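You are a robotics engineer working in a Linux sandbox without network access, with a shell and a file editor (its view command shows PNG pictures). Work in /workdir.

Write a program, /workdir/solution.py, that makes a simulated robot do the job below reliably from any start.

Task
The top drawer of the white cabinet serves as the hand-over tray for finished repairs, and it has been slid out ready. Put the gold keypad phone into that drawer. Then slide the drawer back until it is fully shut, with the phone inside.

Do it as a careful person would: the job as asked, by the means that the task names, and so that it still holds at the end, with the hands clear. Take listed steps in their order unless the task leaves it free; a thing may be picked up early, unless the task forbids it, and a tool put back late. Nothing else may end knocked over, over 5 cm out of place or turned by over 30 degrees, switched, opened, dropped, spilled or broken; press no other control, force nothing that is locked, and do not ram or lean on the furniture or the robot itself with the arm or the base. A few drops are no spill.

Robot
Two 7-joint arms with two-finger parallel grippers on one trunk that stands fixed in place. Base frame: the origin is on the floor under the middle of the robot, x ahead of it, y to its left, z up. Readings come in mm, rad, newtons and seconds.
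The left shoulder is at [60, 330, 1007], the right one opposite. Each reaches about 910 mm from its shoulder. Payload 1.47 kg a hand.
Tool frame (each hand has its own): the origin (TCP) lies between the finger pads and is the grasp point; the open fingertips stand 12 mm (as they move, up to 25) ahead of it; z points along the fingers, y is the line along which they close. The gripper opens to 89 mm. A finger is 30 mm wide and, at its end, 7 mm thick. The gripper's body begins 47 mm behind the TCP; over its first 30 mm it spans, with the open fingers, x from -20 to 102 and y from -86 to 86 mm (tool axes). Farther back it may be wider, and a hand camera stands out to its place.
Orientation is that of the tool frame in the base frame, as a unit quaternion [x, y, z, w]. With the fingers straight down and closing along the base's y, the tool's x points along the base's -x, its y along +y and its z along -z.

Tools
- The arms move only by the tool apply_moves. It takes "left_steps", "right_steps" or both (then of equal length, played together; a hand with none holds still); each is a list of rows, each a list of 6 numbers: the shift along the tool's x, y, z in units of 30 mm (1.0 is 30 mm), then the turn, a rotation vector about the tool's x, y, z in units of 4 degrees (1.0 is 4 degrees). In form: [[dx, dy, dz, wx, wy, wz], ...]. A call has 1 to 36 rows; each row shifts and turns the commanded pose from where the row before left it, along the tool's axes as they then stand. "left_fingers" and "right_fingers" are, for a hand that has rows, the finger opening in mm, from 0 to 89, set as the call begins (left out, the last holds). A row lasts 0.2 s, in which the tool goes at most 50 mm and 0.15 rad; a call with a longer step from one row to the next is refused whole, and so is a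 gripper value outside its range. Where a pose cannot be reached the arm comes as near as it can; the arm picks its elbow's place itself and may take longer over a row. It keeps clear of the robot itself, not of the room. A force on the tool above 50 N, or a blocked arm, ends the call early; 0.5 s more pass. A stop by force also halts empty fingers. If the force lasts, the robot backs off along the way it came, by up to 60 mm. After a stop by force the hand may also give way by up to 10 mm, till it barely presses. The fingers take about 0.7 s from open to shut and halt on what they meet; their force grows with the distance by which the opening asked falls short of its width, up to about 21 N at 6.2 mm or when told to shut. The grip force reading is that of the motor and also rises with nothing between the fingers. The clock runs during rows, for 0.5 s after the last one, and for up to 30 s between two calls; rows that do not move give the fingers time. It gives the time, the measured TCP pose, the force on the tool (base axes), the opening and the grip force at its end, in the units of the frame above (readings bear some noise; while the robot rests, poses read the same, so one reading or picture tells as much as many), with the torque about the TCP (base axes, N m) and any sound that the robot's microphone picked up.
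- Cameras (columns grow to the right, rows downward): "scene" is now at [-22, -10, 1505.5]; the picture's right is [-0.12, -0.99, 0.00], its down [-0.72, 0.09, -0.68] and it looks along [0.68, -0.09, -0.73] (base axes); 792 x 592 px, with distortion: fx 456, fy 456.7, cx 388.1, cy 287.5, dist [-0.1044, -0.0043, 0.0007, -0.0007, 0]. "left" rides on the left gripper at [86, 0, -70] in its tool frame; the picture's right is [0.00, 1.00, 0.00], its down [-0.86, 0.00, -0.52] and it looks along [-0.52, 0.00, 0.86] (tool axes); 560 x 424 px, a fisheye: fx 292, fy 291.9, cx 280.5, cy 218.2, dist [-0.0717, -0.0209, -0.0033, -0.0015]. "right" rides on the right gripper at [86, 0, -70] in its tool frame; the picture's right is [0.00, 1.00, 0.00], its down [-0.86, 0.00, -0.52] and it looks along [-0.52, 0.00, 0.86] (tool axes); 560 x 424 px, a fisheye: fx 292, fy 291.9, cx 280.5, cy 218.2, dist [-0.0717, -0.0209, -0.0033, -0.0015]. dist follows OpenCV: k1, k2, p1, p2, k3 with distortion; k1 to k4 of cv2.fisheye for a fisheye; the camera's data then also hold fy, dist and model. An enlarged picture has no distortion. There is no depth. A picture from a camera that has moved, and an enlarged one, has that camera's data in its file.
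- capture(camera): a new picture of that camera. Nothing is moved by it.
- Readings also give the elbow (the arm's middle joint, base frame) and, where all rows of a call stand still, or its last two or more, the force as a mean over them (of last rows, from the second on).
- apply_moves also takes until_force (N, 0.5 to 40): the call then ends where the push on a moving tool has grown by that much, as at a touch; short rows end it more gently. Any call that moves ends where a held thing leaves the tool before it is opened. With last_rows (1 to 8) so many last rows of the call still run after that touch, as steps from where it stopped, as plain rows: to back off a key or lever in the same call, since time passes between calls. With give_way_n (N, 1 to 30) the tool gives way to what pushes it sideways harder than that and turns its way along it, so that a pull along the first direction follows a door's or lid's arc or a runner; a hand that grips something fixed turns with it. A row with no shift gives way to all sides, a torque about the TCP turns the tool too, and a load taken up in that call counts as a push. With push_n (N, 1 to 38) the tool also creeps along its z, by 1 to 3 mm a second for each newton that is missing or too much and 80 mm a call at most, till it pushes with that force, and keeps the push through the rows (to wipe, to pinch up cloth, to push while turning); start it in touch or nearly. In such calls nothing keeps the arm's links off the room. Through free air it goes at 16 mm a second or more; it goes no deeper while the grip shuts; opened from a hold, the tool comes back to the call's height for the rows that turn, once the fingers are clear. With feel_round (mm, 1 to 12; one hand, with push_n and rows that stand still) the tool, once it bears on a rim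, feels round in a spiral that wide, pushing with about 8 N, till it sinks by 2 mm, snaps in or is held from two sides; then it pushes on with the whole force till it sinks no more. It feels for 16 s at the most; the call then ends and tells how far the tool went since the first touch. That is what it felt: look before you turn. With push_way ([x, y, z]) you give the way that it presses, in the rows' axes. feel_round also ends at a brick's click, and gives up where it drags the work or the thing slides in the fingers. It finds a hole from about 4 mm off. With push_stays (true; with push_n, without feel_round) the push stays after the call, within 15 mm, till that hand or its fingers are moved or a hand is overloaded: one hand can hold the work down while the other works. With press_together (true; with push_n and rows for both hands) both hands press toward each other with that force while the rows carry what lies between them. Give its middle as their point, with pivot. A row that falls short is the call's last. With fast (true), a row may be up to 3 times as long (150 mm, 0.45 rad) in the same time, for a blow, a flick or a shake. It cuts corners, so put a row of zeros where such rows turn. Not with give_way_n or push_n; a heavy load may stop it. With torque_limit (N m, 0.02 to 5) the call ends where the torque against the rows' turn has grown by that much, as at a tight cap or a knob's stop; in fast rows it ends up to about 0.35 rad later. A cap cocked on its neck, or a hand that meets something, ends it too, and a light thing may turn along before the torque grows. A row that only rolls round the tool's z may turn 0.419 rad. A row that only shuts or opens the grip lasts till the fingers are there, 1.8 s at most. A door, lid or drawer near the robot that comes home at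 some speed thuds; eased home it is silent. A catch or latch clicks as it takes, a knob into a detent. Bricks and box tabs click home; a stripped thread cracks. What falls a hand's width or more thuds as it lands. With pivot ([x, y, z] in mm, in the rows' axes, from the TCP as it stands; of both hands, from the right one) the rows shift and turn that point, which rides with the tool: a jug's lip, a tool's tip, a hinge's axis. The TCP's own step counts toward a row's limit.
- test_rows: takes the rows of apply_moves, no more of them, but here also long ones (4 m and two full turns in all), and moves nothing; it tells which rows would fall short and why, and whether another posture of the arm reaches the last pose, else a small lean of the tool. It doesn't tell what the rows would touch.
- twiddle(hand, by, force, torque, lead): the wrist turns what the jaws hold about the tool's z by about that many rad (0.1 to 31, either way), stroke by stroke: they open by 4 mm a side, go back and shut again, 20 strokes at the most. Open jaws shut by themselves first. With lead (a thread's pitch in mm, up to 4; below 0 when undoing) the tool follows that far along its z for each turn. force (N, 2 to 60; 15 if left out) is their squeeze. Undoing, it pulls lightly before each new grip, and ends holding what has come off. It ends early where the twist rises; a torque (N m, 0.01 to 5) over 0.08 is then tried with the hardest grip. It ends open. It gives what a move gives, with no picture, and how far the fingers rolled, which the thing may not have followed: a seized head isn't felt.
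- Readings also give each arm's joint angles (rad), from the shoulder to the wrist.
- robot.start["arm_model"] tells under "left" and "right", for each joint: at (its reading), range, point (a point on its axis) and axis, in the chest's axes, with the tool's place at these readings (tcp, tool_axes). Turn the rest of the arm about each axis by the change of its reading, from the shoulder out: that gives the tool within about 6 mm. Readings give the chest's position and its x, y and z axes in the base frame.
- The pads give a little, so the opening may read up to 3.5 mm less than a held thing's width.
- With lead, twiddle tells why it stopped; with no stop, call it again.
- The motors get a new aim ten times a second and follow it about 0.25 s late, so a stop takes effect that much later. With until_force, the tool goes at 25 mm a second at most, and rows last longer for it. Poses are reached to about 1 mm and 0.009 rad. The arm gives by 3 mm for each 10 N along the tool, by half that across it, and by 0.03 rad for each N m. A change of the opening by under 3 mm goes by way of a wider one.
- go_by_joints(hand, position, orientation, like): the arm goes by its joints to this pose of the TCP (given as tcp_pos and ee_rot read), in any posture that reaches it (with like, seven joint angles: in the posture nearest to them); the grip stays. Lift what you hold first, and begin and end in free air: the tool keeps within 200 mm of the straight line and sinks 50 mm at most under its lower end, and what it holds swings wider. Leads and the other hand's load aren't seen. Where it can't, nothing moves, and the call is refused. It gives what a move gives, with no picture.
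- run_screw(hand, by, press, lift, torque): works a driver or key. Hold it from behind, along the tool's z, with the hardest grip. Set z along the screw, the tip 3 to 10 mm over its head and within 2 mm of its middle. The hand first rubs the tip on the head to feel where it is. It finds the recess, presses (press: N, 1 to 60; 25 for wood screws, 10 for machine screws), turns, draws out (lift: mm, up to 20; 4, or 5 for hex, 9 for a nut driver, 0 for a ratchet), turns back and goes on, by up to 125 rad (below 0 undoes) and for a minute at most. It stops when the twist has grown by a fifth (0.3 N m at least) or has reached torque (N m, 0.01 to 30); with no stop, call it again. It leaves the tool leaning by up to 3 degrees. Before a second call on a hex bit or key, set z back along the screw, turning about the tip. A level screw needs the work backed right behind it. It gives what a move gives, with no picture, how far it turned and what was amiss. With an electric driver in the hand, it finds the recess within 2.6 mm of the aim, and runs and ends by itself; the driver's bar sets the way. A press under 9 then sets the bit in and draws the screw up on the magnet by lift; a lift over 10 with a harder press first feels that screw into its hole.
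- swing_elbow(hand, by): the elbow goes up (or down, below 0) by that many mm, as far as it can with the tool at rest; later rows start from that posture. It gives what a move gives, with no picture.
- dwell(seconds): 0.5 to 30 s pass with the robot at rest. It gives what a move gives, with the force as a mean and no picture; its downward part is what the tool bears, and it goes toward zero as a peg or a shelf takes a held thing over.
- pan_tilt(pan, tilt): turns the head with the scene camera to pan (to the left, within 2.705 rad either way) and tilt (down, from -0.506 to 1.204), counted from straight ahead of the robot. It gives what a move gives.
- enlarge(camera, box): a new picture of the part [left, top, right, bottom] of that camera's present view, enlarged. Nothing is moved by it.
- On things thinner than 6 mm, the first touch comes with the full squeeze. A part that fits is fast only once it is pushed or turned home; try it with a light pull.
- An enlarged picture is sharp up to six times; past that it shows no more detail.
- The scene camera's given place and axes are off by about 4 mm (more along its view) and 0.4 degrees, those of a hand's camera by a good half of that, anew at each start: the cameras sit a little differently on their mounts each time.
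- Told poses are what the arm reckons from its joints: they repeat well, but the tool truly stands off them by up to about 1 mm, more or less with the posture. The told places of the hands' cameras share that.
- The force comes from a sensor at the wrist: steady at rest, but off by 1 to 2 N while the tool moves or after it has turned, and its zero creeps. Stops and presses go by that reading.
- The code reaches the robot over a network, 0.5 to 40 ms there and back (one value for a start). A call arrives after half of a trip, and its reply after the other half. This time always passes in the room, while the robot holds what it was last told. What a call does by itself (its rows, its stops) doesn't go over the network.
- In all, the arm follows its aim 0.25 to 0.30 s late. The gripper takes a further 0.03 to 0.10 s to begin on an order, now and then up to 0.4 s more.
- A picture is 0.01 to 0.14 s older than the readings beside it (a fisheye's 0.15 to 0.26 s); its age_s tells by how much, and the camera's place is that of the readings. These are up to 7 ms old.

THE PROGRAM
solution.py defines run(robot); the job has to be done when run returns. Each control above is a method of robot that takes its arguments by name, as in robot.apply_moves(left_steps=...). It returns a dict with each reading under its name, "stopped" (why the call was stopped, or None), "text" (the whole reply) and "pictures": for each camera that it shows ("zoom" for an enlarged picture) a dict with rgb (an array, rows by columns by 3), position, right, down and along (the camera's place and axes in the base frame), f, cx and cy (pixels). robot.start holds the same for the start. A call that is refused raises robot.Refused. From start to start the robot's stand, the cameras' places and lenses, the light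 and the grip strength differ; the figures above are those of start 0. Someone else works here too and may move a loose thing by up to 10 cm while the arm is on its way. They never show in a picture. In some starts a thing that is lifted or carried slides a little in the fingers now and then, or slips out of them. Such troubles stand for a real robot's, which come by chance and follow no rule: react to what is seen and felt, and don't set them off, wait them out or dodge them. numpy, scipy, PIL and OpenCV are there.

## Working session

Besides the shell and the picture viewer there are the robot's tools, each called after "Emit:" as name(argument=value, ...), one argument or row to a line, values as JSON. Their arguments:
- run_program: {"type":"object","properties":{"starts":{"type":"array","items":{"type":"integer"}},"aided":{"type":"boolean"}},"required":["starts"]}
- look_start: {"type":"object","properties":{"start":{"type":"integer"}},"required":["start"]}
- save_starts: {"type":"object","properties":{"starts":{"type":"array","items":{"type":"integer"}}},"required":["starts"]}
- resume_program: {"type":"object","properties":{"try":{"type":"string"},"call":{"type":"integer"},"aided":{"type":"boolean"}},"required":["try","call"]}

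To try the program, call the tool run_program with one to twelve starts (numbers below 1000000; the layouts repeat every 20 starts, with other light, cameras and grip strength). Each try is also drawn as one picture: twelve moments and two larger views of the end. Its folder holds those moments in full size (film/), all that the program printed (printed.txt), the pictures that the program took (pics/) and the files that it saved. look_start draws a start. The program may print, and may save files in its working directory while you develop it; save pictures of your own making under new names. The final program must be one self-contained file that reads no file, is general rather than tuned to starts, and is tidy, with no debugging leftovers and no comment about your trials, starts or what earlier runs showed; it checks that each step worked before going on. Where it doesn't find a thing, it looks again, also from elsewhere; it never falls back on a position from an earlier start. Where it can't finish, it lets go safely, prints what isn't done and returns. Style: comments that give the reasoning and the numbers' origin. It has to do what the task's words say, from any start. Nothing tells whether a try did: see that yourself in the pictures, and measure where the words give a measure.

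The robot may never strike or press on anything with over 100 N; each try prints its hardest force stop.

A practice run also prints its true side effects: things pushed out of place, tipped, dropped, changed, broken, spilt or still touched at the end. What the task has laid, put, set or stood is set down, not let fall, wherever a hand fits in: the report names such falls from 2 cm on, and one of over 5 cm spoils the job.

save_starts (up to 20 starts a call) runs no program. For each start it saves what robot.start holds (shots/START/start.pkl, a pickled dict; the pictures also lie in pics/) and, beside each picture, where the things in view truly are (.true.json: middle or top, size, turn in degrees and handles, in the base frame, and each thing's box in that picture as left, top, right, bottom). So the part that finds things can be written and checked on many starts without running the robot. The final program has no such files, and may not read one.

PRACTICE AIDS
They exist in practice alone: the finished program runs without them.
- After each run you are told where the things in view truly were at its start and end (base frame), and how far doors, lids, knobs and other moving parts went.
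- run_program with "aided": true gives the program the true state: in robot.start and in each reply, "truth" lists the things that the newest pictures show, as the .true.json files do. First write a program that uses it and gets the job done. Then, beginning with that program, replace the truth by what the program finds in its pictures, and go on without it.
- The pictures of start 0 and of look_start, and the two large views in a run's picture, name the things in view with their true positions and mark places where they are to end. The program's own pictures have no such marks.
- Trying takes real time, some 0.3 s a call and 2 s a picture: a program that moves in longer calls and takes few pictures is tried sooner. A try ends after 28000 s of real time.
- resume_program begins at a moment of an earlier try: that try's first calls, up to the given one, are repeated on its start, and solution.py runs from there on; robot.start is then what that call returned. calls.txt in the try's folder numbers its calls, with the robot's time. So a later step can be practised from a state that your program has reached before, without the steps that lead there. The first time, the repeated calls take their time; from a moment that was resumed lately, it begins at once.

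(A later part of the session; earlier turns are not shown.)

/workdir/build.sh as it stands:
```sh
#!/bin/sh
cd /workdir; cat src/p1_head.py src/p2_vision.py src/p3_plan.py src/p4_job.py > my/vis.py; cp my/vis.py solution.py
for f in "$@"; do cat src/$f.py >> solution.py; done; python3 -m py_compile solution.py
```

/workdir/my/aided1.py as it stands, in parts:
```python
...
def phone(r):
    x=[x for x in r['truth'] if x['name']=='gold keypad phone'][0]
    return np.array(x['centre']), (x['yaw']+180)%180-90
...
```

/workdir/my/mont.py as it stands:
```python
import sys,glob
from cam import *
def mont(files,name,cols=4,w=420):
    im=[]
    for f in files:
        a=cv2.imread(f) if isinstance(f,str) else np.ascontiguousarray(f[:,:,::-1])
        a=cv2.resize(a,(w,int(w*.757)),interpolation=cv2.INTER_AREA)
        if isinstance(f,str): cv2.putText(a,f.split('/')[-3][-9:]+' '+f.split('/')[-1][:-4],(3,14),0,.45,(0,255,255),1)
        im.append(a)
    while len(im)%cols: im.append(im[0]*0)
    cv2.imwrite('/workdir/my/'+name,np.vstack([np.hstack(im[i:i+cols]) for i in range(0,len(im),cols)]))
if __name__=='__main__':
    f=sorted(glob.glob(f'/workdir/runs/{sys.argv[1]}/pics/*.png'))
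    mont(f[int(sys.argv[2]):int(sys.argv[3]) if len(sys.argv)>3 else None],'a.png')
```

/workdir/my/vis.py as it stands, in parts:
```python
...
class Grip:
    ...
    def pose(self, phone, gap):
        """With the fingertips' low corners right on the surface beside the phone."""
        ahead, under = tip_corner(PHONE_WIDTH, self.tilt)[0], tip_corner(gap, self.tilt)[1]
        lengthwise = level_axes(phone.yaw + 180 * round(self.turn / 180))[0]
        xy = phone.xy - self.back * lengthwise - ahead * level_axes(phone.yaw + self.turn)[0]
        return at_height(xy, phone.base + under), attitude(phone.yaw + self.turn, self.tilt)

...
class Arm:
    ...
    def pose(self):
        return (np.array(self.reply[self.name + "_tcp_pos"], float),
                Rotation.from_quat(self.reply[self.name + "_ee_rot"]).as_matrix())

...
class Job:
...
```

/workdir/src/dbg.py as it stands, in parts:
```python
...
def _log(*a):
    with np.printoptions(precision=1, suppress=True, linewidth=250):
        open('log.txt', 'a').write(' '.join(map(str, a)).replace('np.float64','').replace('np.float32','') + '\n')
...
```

```bash
cd /workdir && sed -i 's/ *$//' runs/007_start0/log.txt; sed 's/ el \[[^]]*\]//; s/\([0-9]\.[0-9]\)[0-9]*/\1/g' runs/007_start0/log.txt | cut -c1-200; echo; grep -v '^mv' runs/007_start13/log.txt | sed 's/\([0-9]\.[0-9][0-9]\)[0-9]*/\1/g' | head -22; cd my; python3 mont.py 007_start13 3 15
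```

```text
mv r 2.2 [ 329.9 -350.  1107.1] -> [329.9, -350.6, 1107.2] {}  gap 88.7 F [0.2, 0.0, -0.3]
mv l 3.7 [ 329.9  350.  1107.1] -> [329.3, 349.9, 1106.7] {}  gap 88.7 F [-0.1, -0.1, -0.2]
find_phone_at_any_height Phone(xy=array([917.3,  15.7]), yaw=(-0.0), base=(772.3), score=(0.8))
find_phone_at_any_height Phone(xy=array([845. ,  12.6]), yaw=(359.8), base=(827.6), score=(0.7))
mv l 10.4 [ 329.3  349.9 1106.7] -> [330.1, 350.2, 1107.1] {'fingers': 89}  gap 88.7 F [-0.6, 1.4, -0.8]
mv l 13.8 [626.6  12.6 987.9] -> [627.6, 12.5, 989.2] {'fingers': 89}  gap 88.7 F [-0.4, 1.5, -0.3]
mv l 16.1 [726.6  12.6 987.9] -> [726.6, 12.4, 988.0] {'fingers': 89}  gap 88.7 F [-1.0, 1.7, -1.0]
worktop_height 870.2
mv l 19.6 [743.8  50.1 987.6] -> [743.9, 50.5, 987.7] {'fingers': 89}  gap 88.7 F [-0.6, 1.6, -0.6]
camera_error [-0.2  3.9]
cabinet_yaw -1.0
worktop_edge 647.9
mv l 23.3 [ 510.    17.5 1030.5] -> [509.4, 16.5, 1031.6] {'fingers': 89}  gap 88.7 F [-0.7, 1.4, -0.3]
mv l 25.5 [ 410.    19.3 1030.5] -> [409.9, 19.6, 1029.3] {'fingers': 89}  gap 88.7 F [-1.0, 1.4, -1.0]
panel_face 476.7
panel_ends ((-247.3), (350.6))
mv l 30.0 [ 748.9   14.4 1029.5] -> [748.6, 13.9, 1028.0] {'fingers': 89}  gap 88.7 F [-0.8, 1.2, -0.9]
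find_phone Phone(xy=array([787.5,  10.5]), yaw=(358.4), base=(870.2), score=(0.7))
choose_grip Grip(turn=0, tilt=40, back=0, opening=68)
mv l 33.0 [784.2  10.6 969.5] -> [784.0, 10.8, 971.8] {'fingers': 68}  gap 68.0 F [-0.8, 1.4, -0.7]
find_phone Phone(xy=array([788.3,  10.3]), yaw=(358.5), base=(870.2), score=(0.7))
mv l 37.6 [785.   10.4 916.5] -> [785.3, 10.8, 915.6] {'until_force': 5.0}  gap 68.0 F [0.2, 0.0, -0.1]
find_phone Phone(xy=array([786.3,  11.3]), yaw=(356.2), base=(870.2), score=(0.7))
mv l 41.3 [783.1  11.5 884.5] -> [784.0, 11.4, 894.2] {'step': 3.0, 'until_force': 4.0} stopped in row 11 (left hand): the force on the tool changed by as much as  gap 68.0 F [-0.3, 0.5, 0.7]
find_phone Phone(xy=array([784.8,  10.6]), yaw=(-2.6), base=(870.2), score=(0.6))
mv l 43.1 [783.1  11.5 897.2] -> [782.7, 11.4, 898.1] {}  gap 68.0 F [0.4, 0.0, -0.1]
mv l 44.5 [782.7  11.4 898.1] -> [782.7, 11.5, 897.5] {'fingers': 0}  gap 49.1 F [0.1, 0.1, 0.0]
passage -44.0 8.1
passage -48.0 9.5
passage -52.0 9.7
passage -56.0 8.0
passage -60.0 6.0
mv l 47.0 [782.7  11.5 913.5] -> [782.3, 11.3, 913.4] {'step': 8.0}  gap 49.1 F [0.1, 0.1, -0.8]
mv l 49.0 [575.9   2.  913.2] -> [668.2, 6.3, 913.2] {'step': 20.0} stopped in row 8 (left hand): the held thing left the tool; the commanded p gap 0.0 F [-1.1, 0.0, -0.8]
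mv l 50.3 [668.2   6.3 985. ] -> [668.6, 5.8, 984.9] {'step': 25.0}  gap 0.0 F [0.4, 0.3, -0.4]
mv l 52.0 [ 612.     7.3 1029.2] -> [612.0, 7.2, 1030.3] {'fingers': 89}  gap 88.7 F [0.4, 0.2, 0.1]
find_phone Phone(xy=array([754.9,   8.5]), yaw=(348.6), base=(870.0), score=(0.8))
choose_grip Grip(turn=0, tilt=40, back=0, opening=68)
mv l 55.0 [751.7   9.1 969.2] -> [752.0, 10.3, 968.2] {'fingers': 68}  gap 68.0 F [0.3, -0.1, 0.3]
find_phone Phone(xy=array([756.2,   9.4]), yaw=(347.8), base=(870.0), score=(0.7))
mv l 58.7 [753.1  10.1 916.2] -> [753.4, 10.1, 916.9] {'until_force': 5.0}  gap 68.0 F [0.0, 0.0, 0.1]
find_phone Phone(xy=array([753.2,  10.3]), yaw=(346.5), base=(870.0), score=(0.7))
mv l 62.5 [750.1  11.  884.2] -> [750.8, 9.6, 894.5] {'step': 3.0, 'until_force': 4.0} stopped in row 11 (left hand): the force on the tool changed by as much as  gap 68.0 F [-0.4, -0.1, 0.5]
find_phone None
mv l 64.3 [750.1  11.  897.5] -> [750.5, 11.9, 896.9] {}  gap 68.0 F [0.1, 0.4, 0.3]
mv l 65.7 [750.5  11.9 896.9] -> [750.4, 11.4, 897.5] {'fingers': 0}  gap 48.5 F [-0.4, 0.2, -0.3]
passage -44.0 8.1
passage -48.0 9.5
passage -52.0 9.7
passage -56.0 8.0
passage -60.0 6.0
mv l 68.3 [750.4  11.4 913.5] -> [750.0, 11.8, 912.3] {'step': 8.0}  gap 48.5 F [-0.1, 0.3, -1.0]
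mv l 70.7 [575.9   2.  913.5] -> [576.0, 2.8, 915.3] {'step': 20.0}  gap 48.5 F [0.2, 0.3, -0.8]
mv l 77.1 [601.9   1.5 775.5] -> [601.5, 0.9, 774.3] {'until_force': 5.0}  gap 48.5 F [0.0, -0.2, -0.8]
mv l 79.5 [601.9   1.5 743.5] -> [602.3, 1.4, 756.0] {'step': 3.0, 'until_force': 4.0} stopped in row 9 (left hand): the force on the tool changed by as much as w gap 48.5 F [0.0, 0.2, 0.4]
mv l 80.4 [602.3   1.4 756. ] -> [602.4, 1.2, 755.9] {'fingers': 55.0}  gap 54.4 F [-0.2, -0.3, 0.2]
mv l 85.3 [575.9   2.  913.5] -> [574.9, 3.6, 913.2] {'step': 12.0}  gap 54.4 F [-0.2, 0.1, -0.2]
mv l 86.6 [574.9   3.6 985.3] -> [574.6, 3.6, 985.9] {'step': 25.0}  gap 54.4 F [-0.1, 0.5, 0.2]
mv l 88.9 [ 514.1    2.8 1030.5] -> [514.8, 2.8, 1029.9] {'fingers': 89}  gap 88.4 F [0.2, 0.0, -0.2]
find_phone None
phone_in_drawer True
mv l 93.5 [424.7  43.9 864.3] -> [423.4, 43.1, 864.9] {'fingers': 0}  gap 0.0 F [-0.2, 0.3, 0.3]
mv l 96.7 [424.7  43.9 799.3] -> [425.9, 44.1, 799.1] {'until_force': 6.0}  gap 0.0 F [0.0, 0.2, 0.0]
mv l 106.1 [635.8  40.  799.3] -> [635.4, 40.6, 798.8] {'step': 5.0, 'until_force': 15.0}  gap 0.0 F [-1.5, 0.5, -0.1]
mv l 109.0 [670.8  39.4 799.3] -> [649.7, 39.8, 799.7] {'step': 2.0, 'until_force': 10.0} stopped in row 12 (left hand): the force on the tool changed by as much as  gap 0.0 F [-0.7, 0.4, 0.4] click
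mv l 110.5 [670.8  39.4 799.3] -> [649.7, 39.7, 799.9] {'step': 2.0, 'until_force': 15.0} stopped in row 5 (left hand): the force on the tool changed by as much as w gap 0.0 F [-1.6, 0.2, 0.9]
mv l 111.8 [634.7  40.1 799.3] -> [635.4, 40.6, 799.3] {'step': 5.0}  gap 0.0 F [0.1, -0.3, -0.2]
mv l 114.3 [654.7  39.7 799.3] -> [649.5, 38.8, 799.8] {'step': 2.0, 'until_force': 4.0} stopped in row 10 (left hand): the force on the tool changed by as much as  gap 0.0 F [-0.2, 0.0, -0.3]
mv l 115.8 [529.5  42.  799.3] -> [529.5, 43.1, 800.0] {'step': 25.0}  gap 0.0 F [0.4, 0.0, -0.4]

find_phone_at_any_height Phone(xy=array([777.9, -36.4]), yaw=(-0.33), base=(836.33), score=(0.75))
find_phone_at_any_height Phone(xy=array([737.5, -35.9]), yaw=(360.15), base=(870.03), score=(0.86))
worktop_height 870.28
camera_error [ 4.  -1.5]
cabinet_yaw -0.06
worktop_edge 597.24
panel_face 426.60
panel_ends ((-307.74), (290.25))
find_phone Phone(xy=array([736.1, -40.3]), yaw=(359.95), base=(870.28), score=(0.84))
choose_grip Grip(turn=0, tilt=40, back=0, opening=68)
find_phone Phone(xy=array([737., -40.]), yaw=(359.06), base=(870.28), score=(0.74))
find_phone Phone(xy=array([735. , -40.3]), yaw=(359.82), base=(870.28), score=(0.71))
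find_phone None
find_phone Phone(xy=array([736.7, -40.1]), yaw=(359.46), base=(870.31), score=(0.84))
choose_grip Grip(turn=0, tilt=40, back=0, opening=68)
find_phone Phone(xy=array([739.4, -40.6]), yaw=(357.40), base=(870.31), score=(0.73))
find_phone Phone(xy=array([735.2, -40. ]), yaw=(359.95), base=(870.31), score=(0.71))
find_phone None
find_phone Phone(xy=array([735.9, -40.1]), yaw=(0.73), base=(870.81), score=(0.84))
choose_grip Grip(turn=0, tilt=40, back=0, opening=68)
find_phone Phone(xy=array([736.8, -40. ]), yaw=(359.15), base=(870.81), score=(0.75))
find_phone Phone(xy=array([735.3, -40.1]), yaw=(359.97), base=(870.81), score=(0.71))
```

View /workdir/my/a.png

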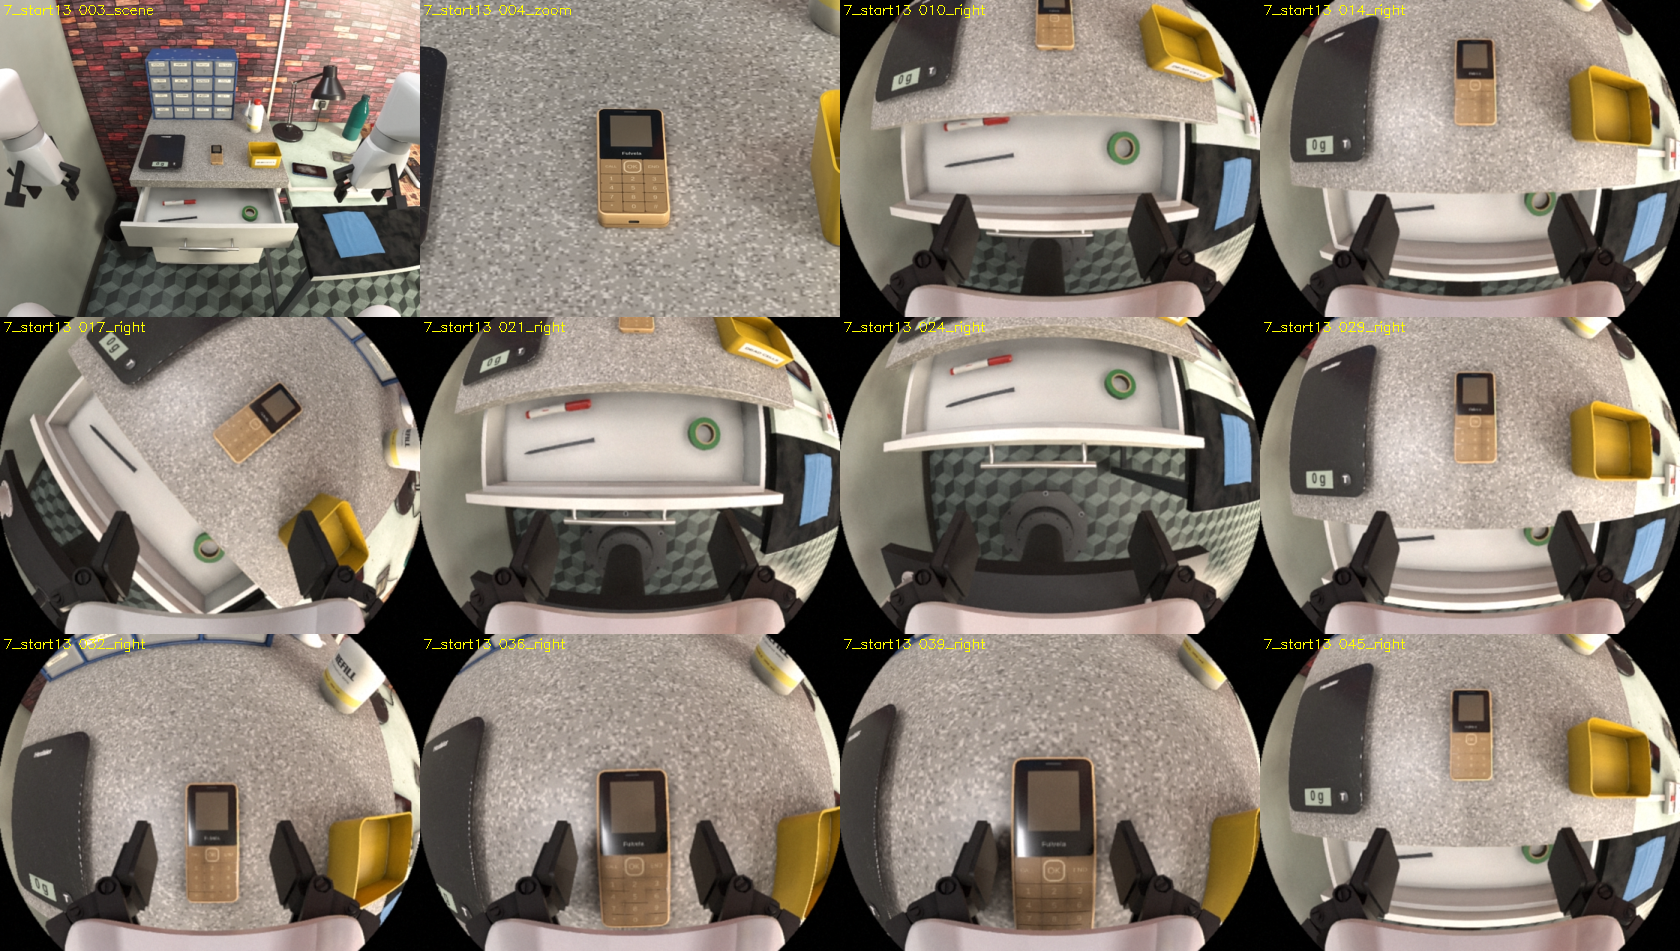

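```bash
cd /workdir && cat > src/lax.py <<'E'

_la = Job.look_again
def _la2(self, phone):
    try:
        return _la(self, phone)
    except Trouble:
        _log('LOOK_AGAIN FAILED at', self.arm.pose[0])
        if self.arm.pose[0][2] > phone.base + 35: raise
        return phone
Job.look_again = _la2
E
./build.sh dbg lax
```

```text
(no output)
```

Emit:
run_program(
  starts=[20,21,22,23,24,25,26,27,28,29],
)

```text
start 20: the program ran to its end; ended at 99 s after 57 calls; force stops 0; side effects: none; picture: runs/008_start20/film.png
truly, at the start (base frame, mm): gold keypad phone middle [788.0, 10.0, 876.0], turned -90.0 degrees; top spares cabinet drawer inside top [736.0, 40.0, 728.0], turned -90.0 degrees; top spares cabinet drawer middle [672.0, 40.0, 744.0], slid to 200.0 (shut 0.0, open 445.0); insulating tape middle [600.0, -120.0, 738.0], turned -90.0 degrees; yellow dead cell tub middle [760.0, -175.0, 900.0], turned -90.0 degrees; phone end key middle [779.0, -5.0, 882.0], slid to -0.0 (shut 0.0, open 1.0); parcel scale tare button middle [714.0, 175.0, 889.0], slid to -0.0 (shut 0.0, open 2.0); nylon pry stick middle [576.0, 160.0, 731.0], turned -82.0 degrees
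truly, at the end (base frame, mm): gold keypad phone middle [806.0, -5.0, 734.0], turned -141.0 degrees; top spares cabinet drawer middle [872.0, 40.0, 744.0], slid to -0.0 (shut 0.0, open 445.0); phone hash key middle [764.0, 24.0, 740.0], slid to -0.0 (shut 0.0, open 1.0); parcel scale tare button middle [714.0, 175.0, 889.0], slid to -0.0 (shut 0.0, open 2.0); phone nine key middle [769.0, 17.0, 740.0], slid to -0.0 (shut 0.0, open 1.0); phone zero key middle [775.0, 33.0, 740.0], slid to -0.0 (shut 0.0, open 1.0); phone six key middle [775.0, 10.0, 740.0], slid to -0.0 (shut 0.0, open 1.0); phone eight key middle [781.0, 26.0, 740.0], slid to -0.0 (shut 0.0, open 1.0); phone three key middle [781.0, 2.0, 740.0], slid to -0.0 (shut 0.0, open 1.0); phone star key middle [786.0, 42.0, 740.0], slid to -0.0 (shut 0.0, open 1.0); phone five key middle [786.0, 19.0, 740.0], slid to -0.0 (shut 0.0, open 1.0); phone seven key middle [792.0, 35.0, 740.0], slid to -0.0 (shut 0.0, open 1.0); phone end key middle [789.0, -7.0, 740.0], slid to -0.0 (shut 0.0, open 1.0); phone two key middle [792.0, 12.0, 740.0], slid to -0.0 (shut 0.0, open 1.0); phone four key middle [798.0, 28.0, 740.0], slid to -0.0 (shut 0.0, open 1.0); phone ok key middle [800.0, 2.0, 740.0], slid to -0.0 (shut 0.0, open 1.0)
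truly, parts that move: top spares cabinet drawer slides from 0 (shut) to 445 (open) mm: 200 at the start, -0 to 200 on the way, -0 at the end; phone end key slides from 0 (shut) to 1 (open) mm: -0 at the start, -0 to -0 on the way, -0 at the end; parcel scale tare button slides from 0 (shut) to 2 (open) mm: -0 at the start, -0 to -0 on the way, -0 at the end; phone star key slides from 0 (shut) to 1 (open) mm: -0 at the start, -0 to -0 on the way, -0 at the end; phone zero key slides from 0 (shut) to 1 (open) mm: -0 at the start, -0 to -0 on the way, -0 at the end; phone hash key slides from 0 (shut) to 1 (open) mm: -0 at the start, -0 to -0 on the way, -0 at the end; phone seven key slides from 0 (shut) to 1 (open) mm: -0 at the start, -0 to -0 on the way, -0 at the end; phone eight key slides from 0 (shut) to 1 (open) mm: -0 at the start, -0 to -0 on the way, -0 at the end
Done: the phone lies in the top drawer, and the drawer is shut.

start 21: the program ran to its end; ended at 117 s after 75 calls; force stops 0; side effects: none; picture: runs/008_start21/film.png
truly, at the start (base frame, mm): gold keypad phone middle [738.0, 60.0, 876.0], turned -90.0 degrees; top spares cabinet drawer inside top [686.0, 90.0, 728.0], turned -90.0 degrees; top spares cabinet drawer middle [622.0, 90.0, 744.0], slid to 200.0 (shut 0.0, open 445.0); insulating tape middle [550.0, -70.0, 738.0], turned -90.0 degrees; yellow dead cell tub middle [710.0, -125.0, 900.0], turned -90.0 degrees; phone eight key middle [698.0, 60.0, 882.0], slid to -0.0 (shut 0.0, open 1.0); phone seven key middle [698.0, 74.0, 882.0], slid to -0.0 (shut 0.0, open 1.0); phone end key middle [729.0, 45.0, 882.0], slid to -0.0 (shut 0.0, open 1.0); parcel scale tare button middle [664.0, 225.0,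 889.0], slid to -0.0 (shut 0.0, open 2.0); phone ok key middle [729.0, 60.0, 882.0], slid to -0.0 (shut 0.0, open 1.0); phone call key middle [729.0, 74.0, 882.0], slid to -0.0 (shut 0.0, open 1.0)
truly, at the end (base frame, mm): gold keypad phone middle [756.0, 45.0, 734.0], turned -141.0 degrees; top spares cabinet drawer middle [822.0, 90.0, 744.0], slid to 0.0 (shut 0.0, open 445.0); phone hash key middle [714.0, 73.0, 740.0], slid to -0.0 (shut 0.0, open 1.0); parcel scale tare button middle [664.0, 225.0, 889.0], slid to -0.0 (shut 0.0, open 2.0); phone nine key middle [720.0, 66.0, 740.0], slid to -0.0 (shut 0.0, open 1.0); phone zero key middle [725.0, 83.0, 740.0], slid to -0.0 (shut 0.0, open 1.0); phone six key middle [725.0, 59.0, 740.0], slid to -0.0 (shut 0.0, open 1.0); phone eight key middle [731.0, 76.0, 740.0], slid to -0.0 (shut 0.0, open 1.0); phone three key middle [731.0, 52.0, 740.0], slid to -0.0 (shut 0.0, open 1.0); phone star key middle [736.0, 92.0, 740.0], slid to -0.0 (shut 0.0, open 1.0); phone five key middle [737.0, 68.0, 740.0], slid to -0.0 (shut 0.0, open 1.0); phone seven key middle [742.0, 85.0, 740.0], slid to -0.0 (shut 0.0, open 1.0); phone end key middle [739.0, 42.0, 740.0], slid to -0.0 (shut 0.0, open 1.0); phone two key middle [743.0, 61.0, 740.0], slid to -0.0 (shut 0.0, open 1.0); phone four key middle [748.0, 78.0, 740.0], slid to -0.0 (shut 0.0, open 1.0); phone ok key middle [750.0, 52.0, 740.0], slid to -0.0 (shut 0.0, open 1.0)
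truly, parts that move: top spares cabinet drawer slides from 0 (shut) to 445 (open) mm: 200 at the start, -0 to 200 on the way, 0 at the end; phone eight key slides from 0 (shut) to 1 (open) mm: -0 at the start, -0 to -0 on the way, -0 at the end; phone seven key slides from 0 (shut) to 1 (open) mm: -0 at the start, -0 to -0 on the way, -0 at the end; phone end key slides from 0 (shut) to 1 (open) mm: -0 at the start, -0 to -0 on the way, -0 at the end; parcel scale tare button slides from 0 (shut) to 2 (open) mm: -0 at the start, -0 to -0 on the way, -0 at the end; phone ok key slides from 0 (shut) to 1 (open) mm: -0 at the start, -0 to -0 on the way, -0 at the end; phone call key slides from 0 (shut) to 1 (open) mm: -0 at the start, -0 to -0 on the way, -0 at the end; phone zero key slides from 0 (shut) to 1 (open) mm: -0 at the start, -0 to -0 on the way, -0 at the end
Looking for the phone again: stopped in row 8 (left hand): the held thing left the tool; the commanded pose is now the measured one.
Done: the phone lies in the top drawer, and the drawer is shut.

start 22: the program ran to its end; ended at 96 s after 57 calls; force stops 0; side effects: none; picture: runs/008_start22/film.png
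truly, at the start (base frame, mm): gold keypad phone middle [738.0, 10.0, 876.0], turned -90.0 degrees; top spares cabinet drawer inside top [686.0, 40.0, 728.0], turned -90.0 degrees; top spares cabinet drawer middle [622.0, 40.0, 744.0], slid to 200.0 (shut 0.0, open 445.0); yellow dead cell tub middle [710.0, -175.0, 900.0], turned -90.0 degrees; insulating tape middle [550.0, -120.0, 738.0], turned -90.0 degrees; parcel scale tare button middle [664.0, 175.0, 889.0], slid to -0.0 (shut 0.0, open 2.0); phone end key middle [729.0, -5.0, 882.0], slid to -0.0 (shut 0.0, open 1.0)
truly, at the end (base frame, mm): gold keypad phone middle [755.0, 15.0, 734.0], turned -37.0 degrees; top spares cabinet drawer middle [822.0, 40.0, 744.0], slid to -0.0 (shut 0.0, open 445.0); parcel scale tare button middle [664.0, 175.0, 889.0], slid to -0.0 (shut 0.0, open 2.0); phone star key middle [714.0, -16.0, 740.0], slid to -0.0 (shut 0.0, open 1.0); phone seven key middle [720.0, -8.0, 740.0], slid to -0.0 (shut 0.0, open 1.0); phone four key middle [725.0, -1.0, 740.0], slid to -0.0 (shut 0.0, open 1.0); phone one key middle [731.0, 6.0, 740.0], slid to -0.0 (shut 0.0, open 1.0); phone zero key middle [726.0, -25.0, 740.0], slid to -0.0 (shut 0.0, open 1.0); phone call key middle [738.0, 16.0, 740.0], slid to -0.0 (shut 0.0, open 1.0); nylon pry stick middle [726.0, 160.0, 731.0], turned -82.0 degrees; phone eight key middle [731.0, -17.0, 740.0], slid to -0.0 (shut 0.0, open 1.0); phone five key middle [737.0, -10.0, 740.0], slid to -0.0 (shut 0.0, open 1.0); phone two key middle [742.0, -3.0, 740.0], slid to -0.0 (shut 0.0, open 1.0); phone ok key middle [750.0, 7.0, 740.0], slid to -0.0 (shut 0.0, open 1.0); phone hash key middle [737.0, -33.0, 740.0], slid to -0.0 (shut 0.0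, open 1.0); phone nine key middle [743.0, -26.0, 740.0], slid to -0.0 (shut 0.0, open 1.0)
truly, parts that move: top spares cabinet drawer slides from 0 (shut) to 445 (open) mm: 200 at the start, -0 to 200 on the way, -0 at the end; parcel scale tare button slides from 0 (shut) to 2 (open) mm: -0 at the start, -0 to -0 on the way, -0 at the end; phone end key slides from 0 (shut) to 1 (open) mm: -0 at the start, -0 to -0 on the way, -0 at the end; phone hash key slides from 0 (shut) to 1 (open) mm: -0 at the start, -0 to -0 on the way, -0 at the end; phone zero key slides from 0 (shut) to 1 (open) mm: -0 at the start, -0 to -0 on the way, -0 at the end; phone star key slides from 0 (shut) to 1 (open) mm: -0 at the start, -0 to -0 on the way, -0 at the end; phone nine key slides from 0 (shut) to 1 (open) mm: -0 at the start, -0 to -0 on the way, -0 at the end; phone eight key slides from 0 (shut) to 1 (open) mm: -0 at the start, -0 to -0 on the way, -0 at the end
Done: the phone lies in the top drawer, and the drawer is shut.

start 23: the program ran to its end; ended at 95 s after 57 calls; force stops 0; side effects: none; picture: runs/008_start23/film.png
truly, at the start (base frame, mm): gold keypad phone middle [788.0, 10.0, 876.0], turned -90.0 degrees; top spares cabinet drawer inside top [736.0, 40.0, 728.0], turned -90.0 degrees; top spares cabinet drawer middle [672.0, 40.0, 744.0], slid to 200.0 (shut 0.0, open 445.0); parcel scale tare button middle [714.0, 175.0, 889.0], slid to -0.0 (shut 0.0, open 2.0); nylon pry stick middle [576.0, 160.0, 731.0], turned -82.0 degrees; marker pen middle [650.0, 160.0, 737.0], turned -85.0 degrees; parcel scale middle [800.0, 230.0, 879.0], turned -90.0 degrees
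truly, at the end (base frame, mm): gold keypad phone middle [807.0, -6.0, 734.0], turned -141.0 degrees; top spares cabinet drawer middle [872.0, 40.0, 744.0], slid to -0.0 (shut 0.0, open 445.0); phone hash key middle [765.0, 23.0, 740.0], slid to -0.0 (shut 0.0, open 1.0); parcel scale tare button middle [714.0, 175.0, 889.0], slid to -0.0 (shut 0.0, open 2.0); phone nine key middle [771.0, 16.0, 740.0], slid to -0.0 (shut 0.0, open 1.0); phone zero key middle [776.0, 33.0, 740.0], slid to -0.0 (shut 0.0, open 1.0); phone six key middle [777.0, 9.0, 740.0], slid to -0.0 (shut 0.0, open 1.0); phone eight key middle [782.0, 25.0, 740.0], slid to -0.0 (shut 0.0, open 1.0); phone three key middle [782.0, 2.0, 740.0], slid to -0.0 (shut 0.0, open 1.0); phone star key middle [788.0, 42.0, 740.0], slid to -0.0 (shut 0.0, open 1.0); phone five key middle [788.0, 18.0, 740.0], slid to -0.0 (shut 0.0, open 1.0); phone seven key middle [794.0, 34.0, 740.0], slid to -0.0 (shut 0.0, open 1.0); phone end key middle [790.0, -8.0, 740.0], slid to -0.0 (shut 0.0, open 1.0); phone two key middle [794.0, 11.0, 740.0], slid to -0.0 (shut 0.0, open 1.0); phone four key middle [799.0, 27.0, 740.0], slid to -0.0 (shut 0.0, open 1.0); phone ok key middle [801.0, 1.0, 740.0], slid to -0.0 (shut 0.0, open 1.0)
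truly, parts that move: top spares cabinet drawer slides from 0 (shut) to 445 (open) mm: 200 at the start, -0 to 200 on the way, -0 at the end; parcel scale tare button slides from 0 (shut) to 2 (open) mm: -0 at the start, -0 to -0 on the way, -0 at the end; phone zero key slides from 0 (shut) to 1 (open) mm: -0 at the start, -0 to -0 on the way, -0 at the end; phone hash key slides from 0 (shut) to 1 (open) mm: -0 at the start, -0 to -0 on the way, -0 at the end; phone star key slides from 0 (shut) to 1 (open) mm: -0 at the start, -0 to -0 on the way, -0 at the end; phone eight key slides from 0 (shut) to 1 (open) mm: -0 at the start, -0 to -0 on the way, -0 at the end; phone nine key slides from 0 (shut) to 1 (open) mm: -0 at the start, -0 to -0 on the way, -0 at the end; phone seven key slides from 0 (shut) to 1 (open) mm: -0 at the start, -0 to -0 on the way, -0 at the end
Done: the phone lies in the top drawer, and the drawer is shut.

start 24: the program ran to its end; ended at 93 s after 57 calls; force stops 0; side effects: none; picture: runs/008_start24/film.png
truly, at the start (base frame, mm): gold keypad phone middle [738.0, 60.0, 876.0], turned -90.0 degrees; top spares cabinet drawer inside top [686.0, 90.0, 728.0], turned -90.0 degrees; top spares cabinet drawer middle [622.0, 90.0, 744.0], slid to 200.0 (shut 0.0, open 445.0); parcel scale tare button middle [664.0, 225.0, 889.0], slid to -0.0 (shut 0.0, open 2.0); nylon pry stick middle [526.0, 210.0, 731.0], turned -82.0 degrees; marker pen middle [600.0, 210.0, 737.0], turned -85.0 degrees; parcel scale middle [750.0, 280.0, 879.0], turned -90.0 degrees; phone call key middle [729.0, 74.0, 882.0], slid to -0.0 (shut 0.0, open 1.0); phone ok key middle [729.0, 60.0, 882.0], slid to -0.0 (shut 0.0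, open 1.0); phone end key middle [729.0, 45.0, 882.0], slid to -0.0 (shut 0.0, open 1.0); yellow dead cell tub middle [710.0, -125.0, 900.0], turned -90.0 degrees; insulating tape middle [550.0, -70.0, 738.0], turned -90.0 degrees
truly, at the end (base frame, mm): gold keypad phone middle [754.0, 43.0, 734.0], turned -141.0 degrees; top spares cabinet drawer middle [822.0, 90.0, 744.0], slid to -0.0 (shut 0.0, open 445.0); phone hash key middle [712.0, 72.0, 740.0], slid to -0.0 (shut 0.0, open 1.0); parcel scale tare button middle [664.0, 225.0, 889.0], slid to -0.0 (shut 0.0, open 2.0); phone nine key middle [717.0, 64.0, 740.0], slid to -0.0 (shut 0.0, open 1.0); phone zero key middle [723.0, 81.0, 740.0], slid to -0.0 (shut 0.0, open 1.0); phone six key middle [723.0, 57.0, 740.0], slid to -0.0 (shut 0.0, open 1.0); phone eight key middle [729.0, 74.0, 740.0], slid to -0.0 (shut 0.0, open 1.0); phone three key middle [729.0, 50.0, 740.0], slid to -0.0 (shut 0.0, open 1.0); phone star key middle [734.0, 90.0, 740.0], slid to -0.0 (shut 0.0, open 1.0); phone five key middle [735.0, 67.0, 740.0], slid to -0.0 (shut 0.0, open 1.0); phone seven key middle [740.0, 83.0, 740.0], slid to -0.0 (shut 0.0, open 1.0); phone end key middle [737.0, 40.0, 740.0], slid to -0.0 (shut 0.0, open 1.0); phone two key middle [740.0, 59.0, 740.0], slid to -0.0 (shut 0.0, open 1.0); phone four key middle [746.0, 76.0, 740.0], slid to -0.0 (shut 0.0, open 1.0); phone ok key middle [748.0, 50.0, 740.0], slid to -0.0 (shut 0.0, open 1.0)
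truly, parts that move: top spares cabinet drawer slides from 0 (shut) to 445 (open) mm: 200 at the start, -0 to 200 on the way, -0 at the end; parcel scale tare button slides from 0 (shut) to 2 (open) mm: -0 at the start, -0 to -0 on the way, -0 at the end; phone call key slides from 0 (shut) to 1 (open) mm: -0 at the start, -0 to -0 on the way, -0 at the end; phone ok key slides from 0 (shut) to 1 (open) mm: -0 at the start, -0 to -0 on the way, -0 at the end; phone end key slides from 0 (shut) to 1 (open) mm: -0 at the start, -0 to -0 on the way, -0 at the end; phone zero key slides from 0 (shut) to 1 (open) mm: -0 at the start, -0 to -0 on the way, -0 at the end; phone star key slides from 0 (shut) to 1 (open) mm: -0 at the start, -0 to -0 on the way, -0 at the end; phone hash key slides from 0 (shut) to 1 (open) mm: -0 at the start, -0 to -0 on the way, -0 at the end
Done: the phone lies in the top drawer, and the drawer is shut.

start 25: the program ran to its end; ended at 95 s after 58 calls; force stops 0; side effects: none; picture: runs/008_start25/film.png
truly, at the start (base frame, mm): gold keypad phone middle [738.0, -40.0, 876.0], turned -90.0 degrees; top spares cabinet drawer inside top [686.0, -10.0, 728.0], turned -90.0 degrees; top spares cabinet drawer middle [622.0, -10.0, 744.0], slid to 200.0 (shut 0.0, open 445.0); parcel scale tare button middle [664.0, 125.0, 889.0], slid to -0.0 (shut 0.0, open 2.0); nylon pry stick middle [526.0, 110.0, 731.0], turned -82.0 degrees; marker pen middle [600.0, 110.0, 737.0], turned -85.0 degrees; yellow dead cell tub middle [710.0, -225.0, 900.0], turned -90.0 degrees; phone call key middle [729.0, -25.0, 882.0], slid to -0.0 (shut 0.0, open 1.0); parcel scale middle [750.0, 180.0, 879.0], turned -90.0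 degrees; phone ok key middle [729.0, -40.0, 882.0], slid to -0.0 (shut 0.0, open 1.0); insulating tape middle [550.0, -170.0, 738.0], turned -90.0 degrees; phone end key middle [729.0, -55.0, 882.0], slid to -0.0 (shut 0.0, open 1.0)
truly, at the end (base frame, mm): gold keypad phone middle [756.0, -33.0, 734.0], turned -38.0 degrees; top spares cabinet drawer middle [822.0, -10.0, 744.0], slid to -0.0 (shut 0.0, open 445.0); parcel scale tare button middle [664.0, 125.0, 889.0], slid to -0.0 (shut 0.0, open 2.0); phone star key middle [714.0, -62.0, 740.0], slid to -0.0 (shut 0.0, open 1.0); phone seven key middle [720.0, -55.0, 740.0], slid to -0.0 (shut 0.0, open 1.0); phone four key middle [726.0, -48.0, 740.0], slid to -0.0 (shut 0.0, open 1.0); phone one key middle [731.0, -41.0, 740.0], slid to -0.0 (shut 0.0, open 1.0); phone zero key middle [726.0, -72.0, 740.0], slid to -0.0 (shut 0.0, open 1.0); phone eight key middle [731.0, -64.0, 740.0], slid to -0.0 (shut 0.0, open 1.0); phone call key middle [739.0, -31.0, 740.0], slid to -0.0 (shut 0.0, open 1.0); phone five key middle [737.0, -57.0, 740.0], slid to -0.0 (shut 0.0, open 1.0); phone two key middle [743.0, -50.0, 740.0], slid to -0.0 (shut 0.0, open 1.0); phone hash key middle [737.0, -81.0, 740.0], slid to -0.0 (shut 0.0, open 1.0); phone nine key middle [743.0, -73.0, 740.0], slid to -0.0 (shut 0.0, open 1.0); phone ok key middle [750.0, -40.0, 740.0], slid to -0.0 (shut 0.0, open 1.0); nylon pry stick middle [726.0, 110.0, 731.0], turned -82.0 degrees
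truly, parts that move: top spares cabinet drawer slides from 0 (shut) to 445 (open) mm: 200 at the start, -0 to 200 on the way, -0 at the end; parcel scale tare button slides from 0 (shut) to 2 (open) mm: -0 at the start, -0 to -0 on the way, -0 at the end; phone call key slides from 0 (shut) to 1 (open) mm: -0 at the start, -0 to -0 on the way, -0 at the end; phone ok key slides from 0 (shut) to 1 (open) mm: -0 at the start, -0 to -0 on the way, -0 at the end; phone end key slides from 0 (shut) to 1 (open) mm: -0 at the start, -0 to -0 on the way, -0 at the end; phone zero key slides from 0 (shut) to 1 (open) mm: -0 at the start, -0 to -0 on the way, -0 at the end; phone hash key slides from 0 (shut) to 1 (open) mm: -0 at the start, -0 to -0 on the way, -0 at the end; phone star key slides from 0 (shut) to 1 (open) mm: -0 at the start, -0 to -0 on the way, -0 at the end
Done: the phone lies in the top drawer, and the drawer is shut.

start 26: the program ran to its end; ended at 96 s after 57 calls; force stops 0; side effects: none; picture: runs/008_start26/film.png
truly, at the start (base frame, mm): gold keypad phone middle [788.0, 10.0, 876.0], turned -90.0 degrees; top spares cabinet drawer inside top [736.0, 40.0, 728.0], turned -90.0 degrees; top spares cabinet drawer middle [672.0, 40.0, 744.0], slid to 200.0 (shut 0.0, open 445.0); parcel scale tare button middle [714.0, 175.0, 889.0], slid to -0.0 (shut 0.0, open 2.0); nylon pry stick middle [576.0, 160.0, 731.0], turned -82.0 degrees; marker pen middle [650.0, 160.0, 737.0], turned -85.0 degrees; parcel scale middle [800.0, 230.0, 879.0], turned -90.0 degrees; insulating tape middle [600.0, -120.0, 738.0], turned -90.0 degrees; phone call key middle [779.0, 24.0, 882.0], slid to -0.0 (shut 0.0, open 1.0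); phone ok key middle [779.0, 10.0, 882.0], slid to -0.0 (shut 0.0, open 1.0); yellow dead cell tub middle [760.0, -175.0, 900.0], turned -90.0 degrees; phone end key middle [779.0, -5.0, 882.0], slid to -0.0 (shut 0.0, open 1.0)
truly, at the end (base frame, mm): gold keypad phone middle [806.0, -4.0, 734.0], turned -139.0 degrees; top spares cabinet drawer middle [872.0, 40.0, 744.0], slid to -0.0 (shut 0.0, open 445.0); phone hash key middle [763.0, 24.0, 740.0], slid to -0.0 (shut 0.0, open 1.0); parcel scale tare button middle [714.0, 175.0, 889.0], slid to -0.0 (shut 0.0, open 2.0); phone nine key middle [769.0, 17.0, 740.0], slid to -0.0 (shut 0.0, open 1.0); phone zero key middle [774.0, 34.0, 740.0], slid to -0.0 (shut 0.0, open 1.0); phone six key middle [775.0, 10.0, 740.0], slid to -0.0 (shut 0.0, open 1.0); phone eight key middle [780.0, 27.0, 740.0], slid to -0.0 (shut 0.0, open 1.0); phone three key middle [781.0, 3.0, 740.0], slid to -0.0 (shut 0.0, open 1.0); phone star key middle [785.0, 43.0, 740.0], slid to -0.0 (shut 0.0, open 1.0); phone five key middle [786.0, 20.0, 740.0], slid to -0.0 (shut 0.0, open 1.0); phone seven key middle [791.0, 36.0, 740.0], slid to -0.0 (shut 0.0, open 1.0); phone end key middle [789.0, -6.0, 740.0], slid to -0.0 (shut 0.0, open 1.0); phone two key middle [792.0, 13.0, 740.0], slid to -0.0 (shut 0.0, open 1.0); phone four key middle [797.0, 29.0, 740.0], slid to -0.0 (shut 0.0, open 1.0); phone ok key middle [800.0, 3.0, 740.0], slid to -0.0 (shut 0.0, open 1.0)
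truly, parts that move: top spares cabinet drawer slides from 0 (shut) to 445 (open) mm: 200 at the start, -0 to 200 on the way, -0 at the end; parcel scale tare button slides from 0 (shut) to 2 (open) mm: -0 at the start, -0 to -0 on the way, -0 at the end; phone call key slides from 0 (shut) to 1 (open) mm: -0 at the start, -0 to -0 on the way, -0 at the end; phone ok key slides from 0 (shut) to 1 (open) mm: -0 at the start, -0 to -0 on the way, -0 at the end; phone end key slides from 0 (shut) to 1 (open) mm: -0 at the start, -0 to -0 on the way, -0 at the end; phone zero key slides from 0 (shut) to 1 (open) mm: -0 at the start, -0 to -0 on the way, -0 at the end; phone star key slides from 0 (shut) to 1 (open) mm: -0 at the start, -0 to -0 on the way, -0 at the end; phone hash key slides from 0 (shut) to 1 (open) mm: -0 at the start, -0 to -0 on the way, -0 at the end
Done: the phone lies in the top drawer, and the drawer is shut.

start 27: the program ran to its end; ended at 96 s after 57 calls; force stops 0; side effects: none; picture: runs/008_start27/film.png
truly, at the start (base frame, mm): gold keypad phone middle [738.0, 60.0, 876.0], turned -90.0 degrees; top spares cabinet drawer inside top [686.0, 90.0, 728.0], turned -90.0 degrees; top spares cabinet drawer middle [622.0, 90.0, 744.0], slid to 200.0 (shut 0.0, open 445.0); parcel scale tare button middle [664.0, 225.0, 889.0], slid to -0.0 (shut 0.0, open 2.0); yellow dead cell tub middle [710.0, -125.0, 900.0], turned -90.0 degrees; nylon pry stick middle [526.0, 210.0, 731.0], turned -82.0 degrees; insulating tape middle [550.0, -70.0, 738.0], turned -90.0 degrees
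truly, at the end (base frame, mm): gold keypad phone middle [755.0, 47.0, 734.0], turned -143.0 degrees; top spares cabinet drawer middle [822.0, 90.0, 744.0], slid to 0.0 (shut 0.0, open 445.0); phone hash key middle [714.0, 77.0, 740.0], slid to -0.0 (shut 0.0, open 1.0); parcel scale tare button middle [664.0, 225.0, 889.0], slid to -0.0 (shut 0.0, open 2.0); phone nine key middle [720.0, 70.0, 740.0], slid to -0.0 (shut 0.0, open 1.0); phone zero key middle [726.0, 86.0, 740.0], slid to -0.0 (shut 0.0, open 1.0); phone six key middle [725.0, 62.0, 740.0], slid to -0.0 (shut 0.0, open 1.0); phone eight key middle [731.0, 78.0, 740.0], slid to -0.0 (shut 0.0, open 1.0); phone three key middle [731.0, 55.0, 740.0], slid to -0.0 (shut 0.0, open 1.0); phone star key middle [737.0, 95.0, 740.0], slid to -0.0 (shut 0.0, open 1.0); phone five key middle [737.0, 71.0, 740.0], slid to -0.0 (shut 0.0, open 1.0); phone end key middle [738.0, 45.0, 740.0], slid to -0.0 (shut 0.0, open 1.0); phone seven key middle [743.0, 87.0, 740.0], slid to -0.0 (shut 0.0, open 1.0); phone two key middle [742.0, 64.0, 740.0], slid to -0.0 (shut 0.0, open 1.0); phone four key middle [748.0, 80.0, 740.0], slid to -0.0 (shut 0.0, open 1.0); phone ok key middle [750.0, 54.0, 740.0], slid to -0.0 (shut 0.0, open 1.0)
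truly, parts that move: top spares cabinet drawer slides from 0 (shut) to 445 (open) mm: 200 at the start, -0 to 200 on the way, 0 at the end; parcel scale tare button slides from 0 (shut) to 2 (open) mm: -0 at the start, -0 to -0 on the way, -0 at the end; phone star key slides from 0 (shut) to 1 (open) mm: -0 at the start, -0 to -0 on the way, -0 at the end; phone zero key slides from 0 (shut) to 1 (open) mm: -0 at the start, -0 to -0 on the way, -0 at the end; phone hash key slides from 0 (shut) to 1 (open) mm: -0 at the start, -0 to -0 on the way, -0 at the end; phone seven key slides from 0 (shut) to 1 (open) mm: -0 at the start, -0 to -0 on the way, -0 at the end; phone eight key slides from 0 (shut) to 1 (open) mm: -0 at the start, -0 to -0 on the way, -0 at the end; phone nine key slides from 0 (shut) to 1 (open) mm: -0 at the start, -0 to -0 on the way, -0 at the end
Done: the phone lies in the top drawer, and the drawer is shut.

start 28: the program ran to its end; ended at 107 s after 72 calls; force stops 0; side effects: none; picture: runs/008_start28/film.png
truly, at the start (base frame, mm): gold keypad phone middle [738.0, 10.0, 876.0], turned -90.0 degrees; top spares cabinet drawer inside top [686.0, 40.0, 728.0], turned -90.0 degrees; top spares cabinet drawer middle [622.0, 40.0, 744.0], slid to 200.0 (shut 0.0, open 445.0); parcel scale tare button middle [664.0, 175.0, 889.0], slid to -0.0 (shut 0.0, open 2.0); yellow dead cell tub middle [710.0, -175.0, 900.0], turned -90.0 degrees; insulating tape middle [550.0, -120.0, 738.0], turned -90.0 degrees
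truly, at the end (base frame, mm): gold keypad phone middle [756.0, -4.0, 734.0], turned -143.0 degrees; top spares cabinet drawer middle [822.0, 40.0, 744.0], slid to -0.0 (shut 0.0, open 445.0); phone hash key middle [715.0, 26.0, 740.0], slid to -0.0 (shut 0.0, open 1.0); parcel scale tare button middle [664.0, 175.0, 889.0], slid to -0.0 (shut 0.0, open 2.0); phone nine key middle [721.0, 19.0, 740.0], slid to -0.0 (shut 0.0, open 1.0); phone zero key middle [727.0, 35.0, 740.0], slid to -0.0 (shut 0.0, open 1.0); phone six key middle [726.0, 11.0, 740.0], slid to -0.0 (shut 0.0, open 1.0); phone eight key middle [732.0, 27.0, 740.0], slid to -0.0 (shut 0.0, open 1.0); phone three key middle [732.0, 4.0, 740.0], slid to -0.0 (shut 0.0, open 1.0); phone star key middle [738.0, 44.0, 740.0], slid to -0.0 (shut 0.0, open 1.0); phone five key middle [738.0, 20.0, 740.0], slid to -0.0 (shut 0.0, open 1.0); phone end key middle [739.0, -6.0, 740.0], slid to -0.0 (shut 0.0, open 1.0); phone seven key middle [744.0, 36.0, 740.0], slid to -0.0 (shut 0.0, open 1.0); phone two key middle [743.0, 13.0, 740.0], slid to -0.0 (shut 0.0, open 1.0); phone four key middle [749.0, 29.0, 740.0], slid to -0.0 (shut 0.0, open 1.0); phone ok key middle [751.0, 3.0, 740.0], slid to -0.0 (shut 0.0, open 1.0)
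truly, parts that move: top spares cabinet drawer slides from 0 (shut) to 445 (open) mm: 200 at the start, -0 to 200 on the way, -0 at the end; parcel scale tare button slides from 0 (shut) to 2 (open) mm: -0 at the start, -0 to -0 on the way, -0 at the end; phone hash key slides from 0 (shut) to 1 (open) mm: -0 at the start, -0 to -0 on the way, -0 at the end; phone zero key slides from 0 (shut) to 1 (open) mm: -0 at the start, -0 to -0 on the way, -0 at the end; phone star key slides from 0 (shut) to 1 (open) mm: -0 at the start, -0 to -0 on the way, -0 at the end; phone nine key slides from 0 (shut) to 1 (open) mm: -0 at the start, -0 to -0 on the way, -0 at the end; phone eight key slides from 0 (shut) to 1 (open) mm: -0 at the start, -0 to -0 on the way, -0 at the end; phone seven key slides from 0 (shut) to 1 (open) mm: -0 at the start, -0 to -0 on the way, -0 at the end
Done: the phone lies in the top drawer, and the drawer is shut.

start 29: the program ran to its end; ended at 100 s after 58 calls; force stops 0; side effects: none; picture: runs/008_start29/film.png
truly, at the start (base frame, mm): gold keypad phone middle [788.0, 10.0, 876.0], turned -90.0 degrees; top spares cabinet drawer inside top [736.0, 40.0, 728.0], turned -90.0 degrees; top spares cabinet drawer middle [672.0, 40.0, 744.0], slid to 200.0 (shut 0.0, open 445.0); parcel scale tare button middle [714.0, 175.0, 889.0], slid to -0.0 (shut 0.0, open 2.0); nylon pry stick middle [576.0, 160.0, 731.0], turned -82.0 degrees; marker pen middle [650.0, 160.0, 737.0], turned -85.0 degrees; parcel scale middle [800.0, 230.0, 879.0], turned -90.0 degrees
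truly, at the end (base frame, mm): gold keypad phone middle [812.0, -4.0, 734.0], turned -140.0 degrees; top spares cabinet drawer middle [872.0, 40.0, 744.0], slid to -0.0 (shut 0.0, open 445.0); parcel scale tare button middle [714.0, 175.0, 889.0], slid to -0.0 (shut 0.0, open 2.0); yellow dead cell tub middle [760.0, -175.0, 900.0], turned -90.0 degrees; phone hash key middle [769.0, 25.0, 740.0], slid to -0.0 (shut 0.0, open 1.0); parcel scale middle [800.0, 230.0, 879.0], turned -90.0 degrees; phone nine key middle [775.0, 18.0, 740.0], slid to -0.0 (shut 0.0, open 1.0); phone zero key middle [780.0, 34.0, 740.0], slid to -0.0 (shut 0.0, open 1.0); phone six key middle [781.0, 11.0, 740.0], slid to -0.0 (shut 0.0, open 1.0); phone eight key middle [786.0, 27.0, 740.0], slid to -0.0 (shut 0.0, open 1.0); phone three key middle [787.0, 4.0, 740.0], slid to -0.0 (shut 0.0, open 1.0); phone star key middle [791.0, 44.0, 740.0], slid to -0.0 (shut 0.0, open 1.0); phone five key middle [792.0, 20.0, 740.0], slid to -0.0 (shut 0.0, open 1.0); phone seven key middle [797.0, 36.0, 740.0], slid to -0.0 (shut 0.0, open 1.0); phone end key middle [795.0, -6.0, 740.0], slid to -0.0 (shut 0.0, open 1.0); phone two key middle [798.0, 13.0, 740.0], slid to -0.0 (shut 0.0, open 1.0)
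truly, parts that move: top spares cabinet drawer slides from 0 (shut) to 445 (open) mm: 200 at the start, -0 to 200 on the way, -0 at the end; parcel scale tare button slides from 0 (shut) to 2 (open) mm: -0 at the start, -0 to -0 on the way, -0 at the end; phone zero key slides from 0 (shut) to 1 (open) mm: -0 at the start, -0 to -0 on the way, -0 at the end; phone star key slides from 0 (shut) to 1 (open) mm: -0 at the start, -0 to -0 on the way, -0 at the end; phone hash key slides from 0 (shut) to 1 (open) mm: -0 at the start, -0 to -0 on the way, -0 at the end; phone eight key slides from 0 (shut) to 1 (open) mm: -0 at the start, -0 to -0 on the way, -0 at the end; phone seven key slides from 0 (shut) to 1 (open) mm: -0 at the start, -0 to -0 on the way, -0 at the end; phone nine key slides from 0 (shut) to 1 (open) mm: -0 at the start, -0 to -0 on the way, -0 at the end
Not done: the drawer is not shut (the drawer does not go fully home).
```

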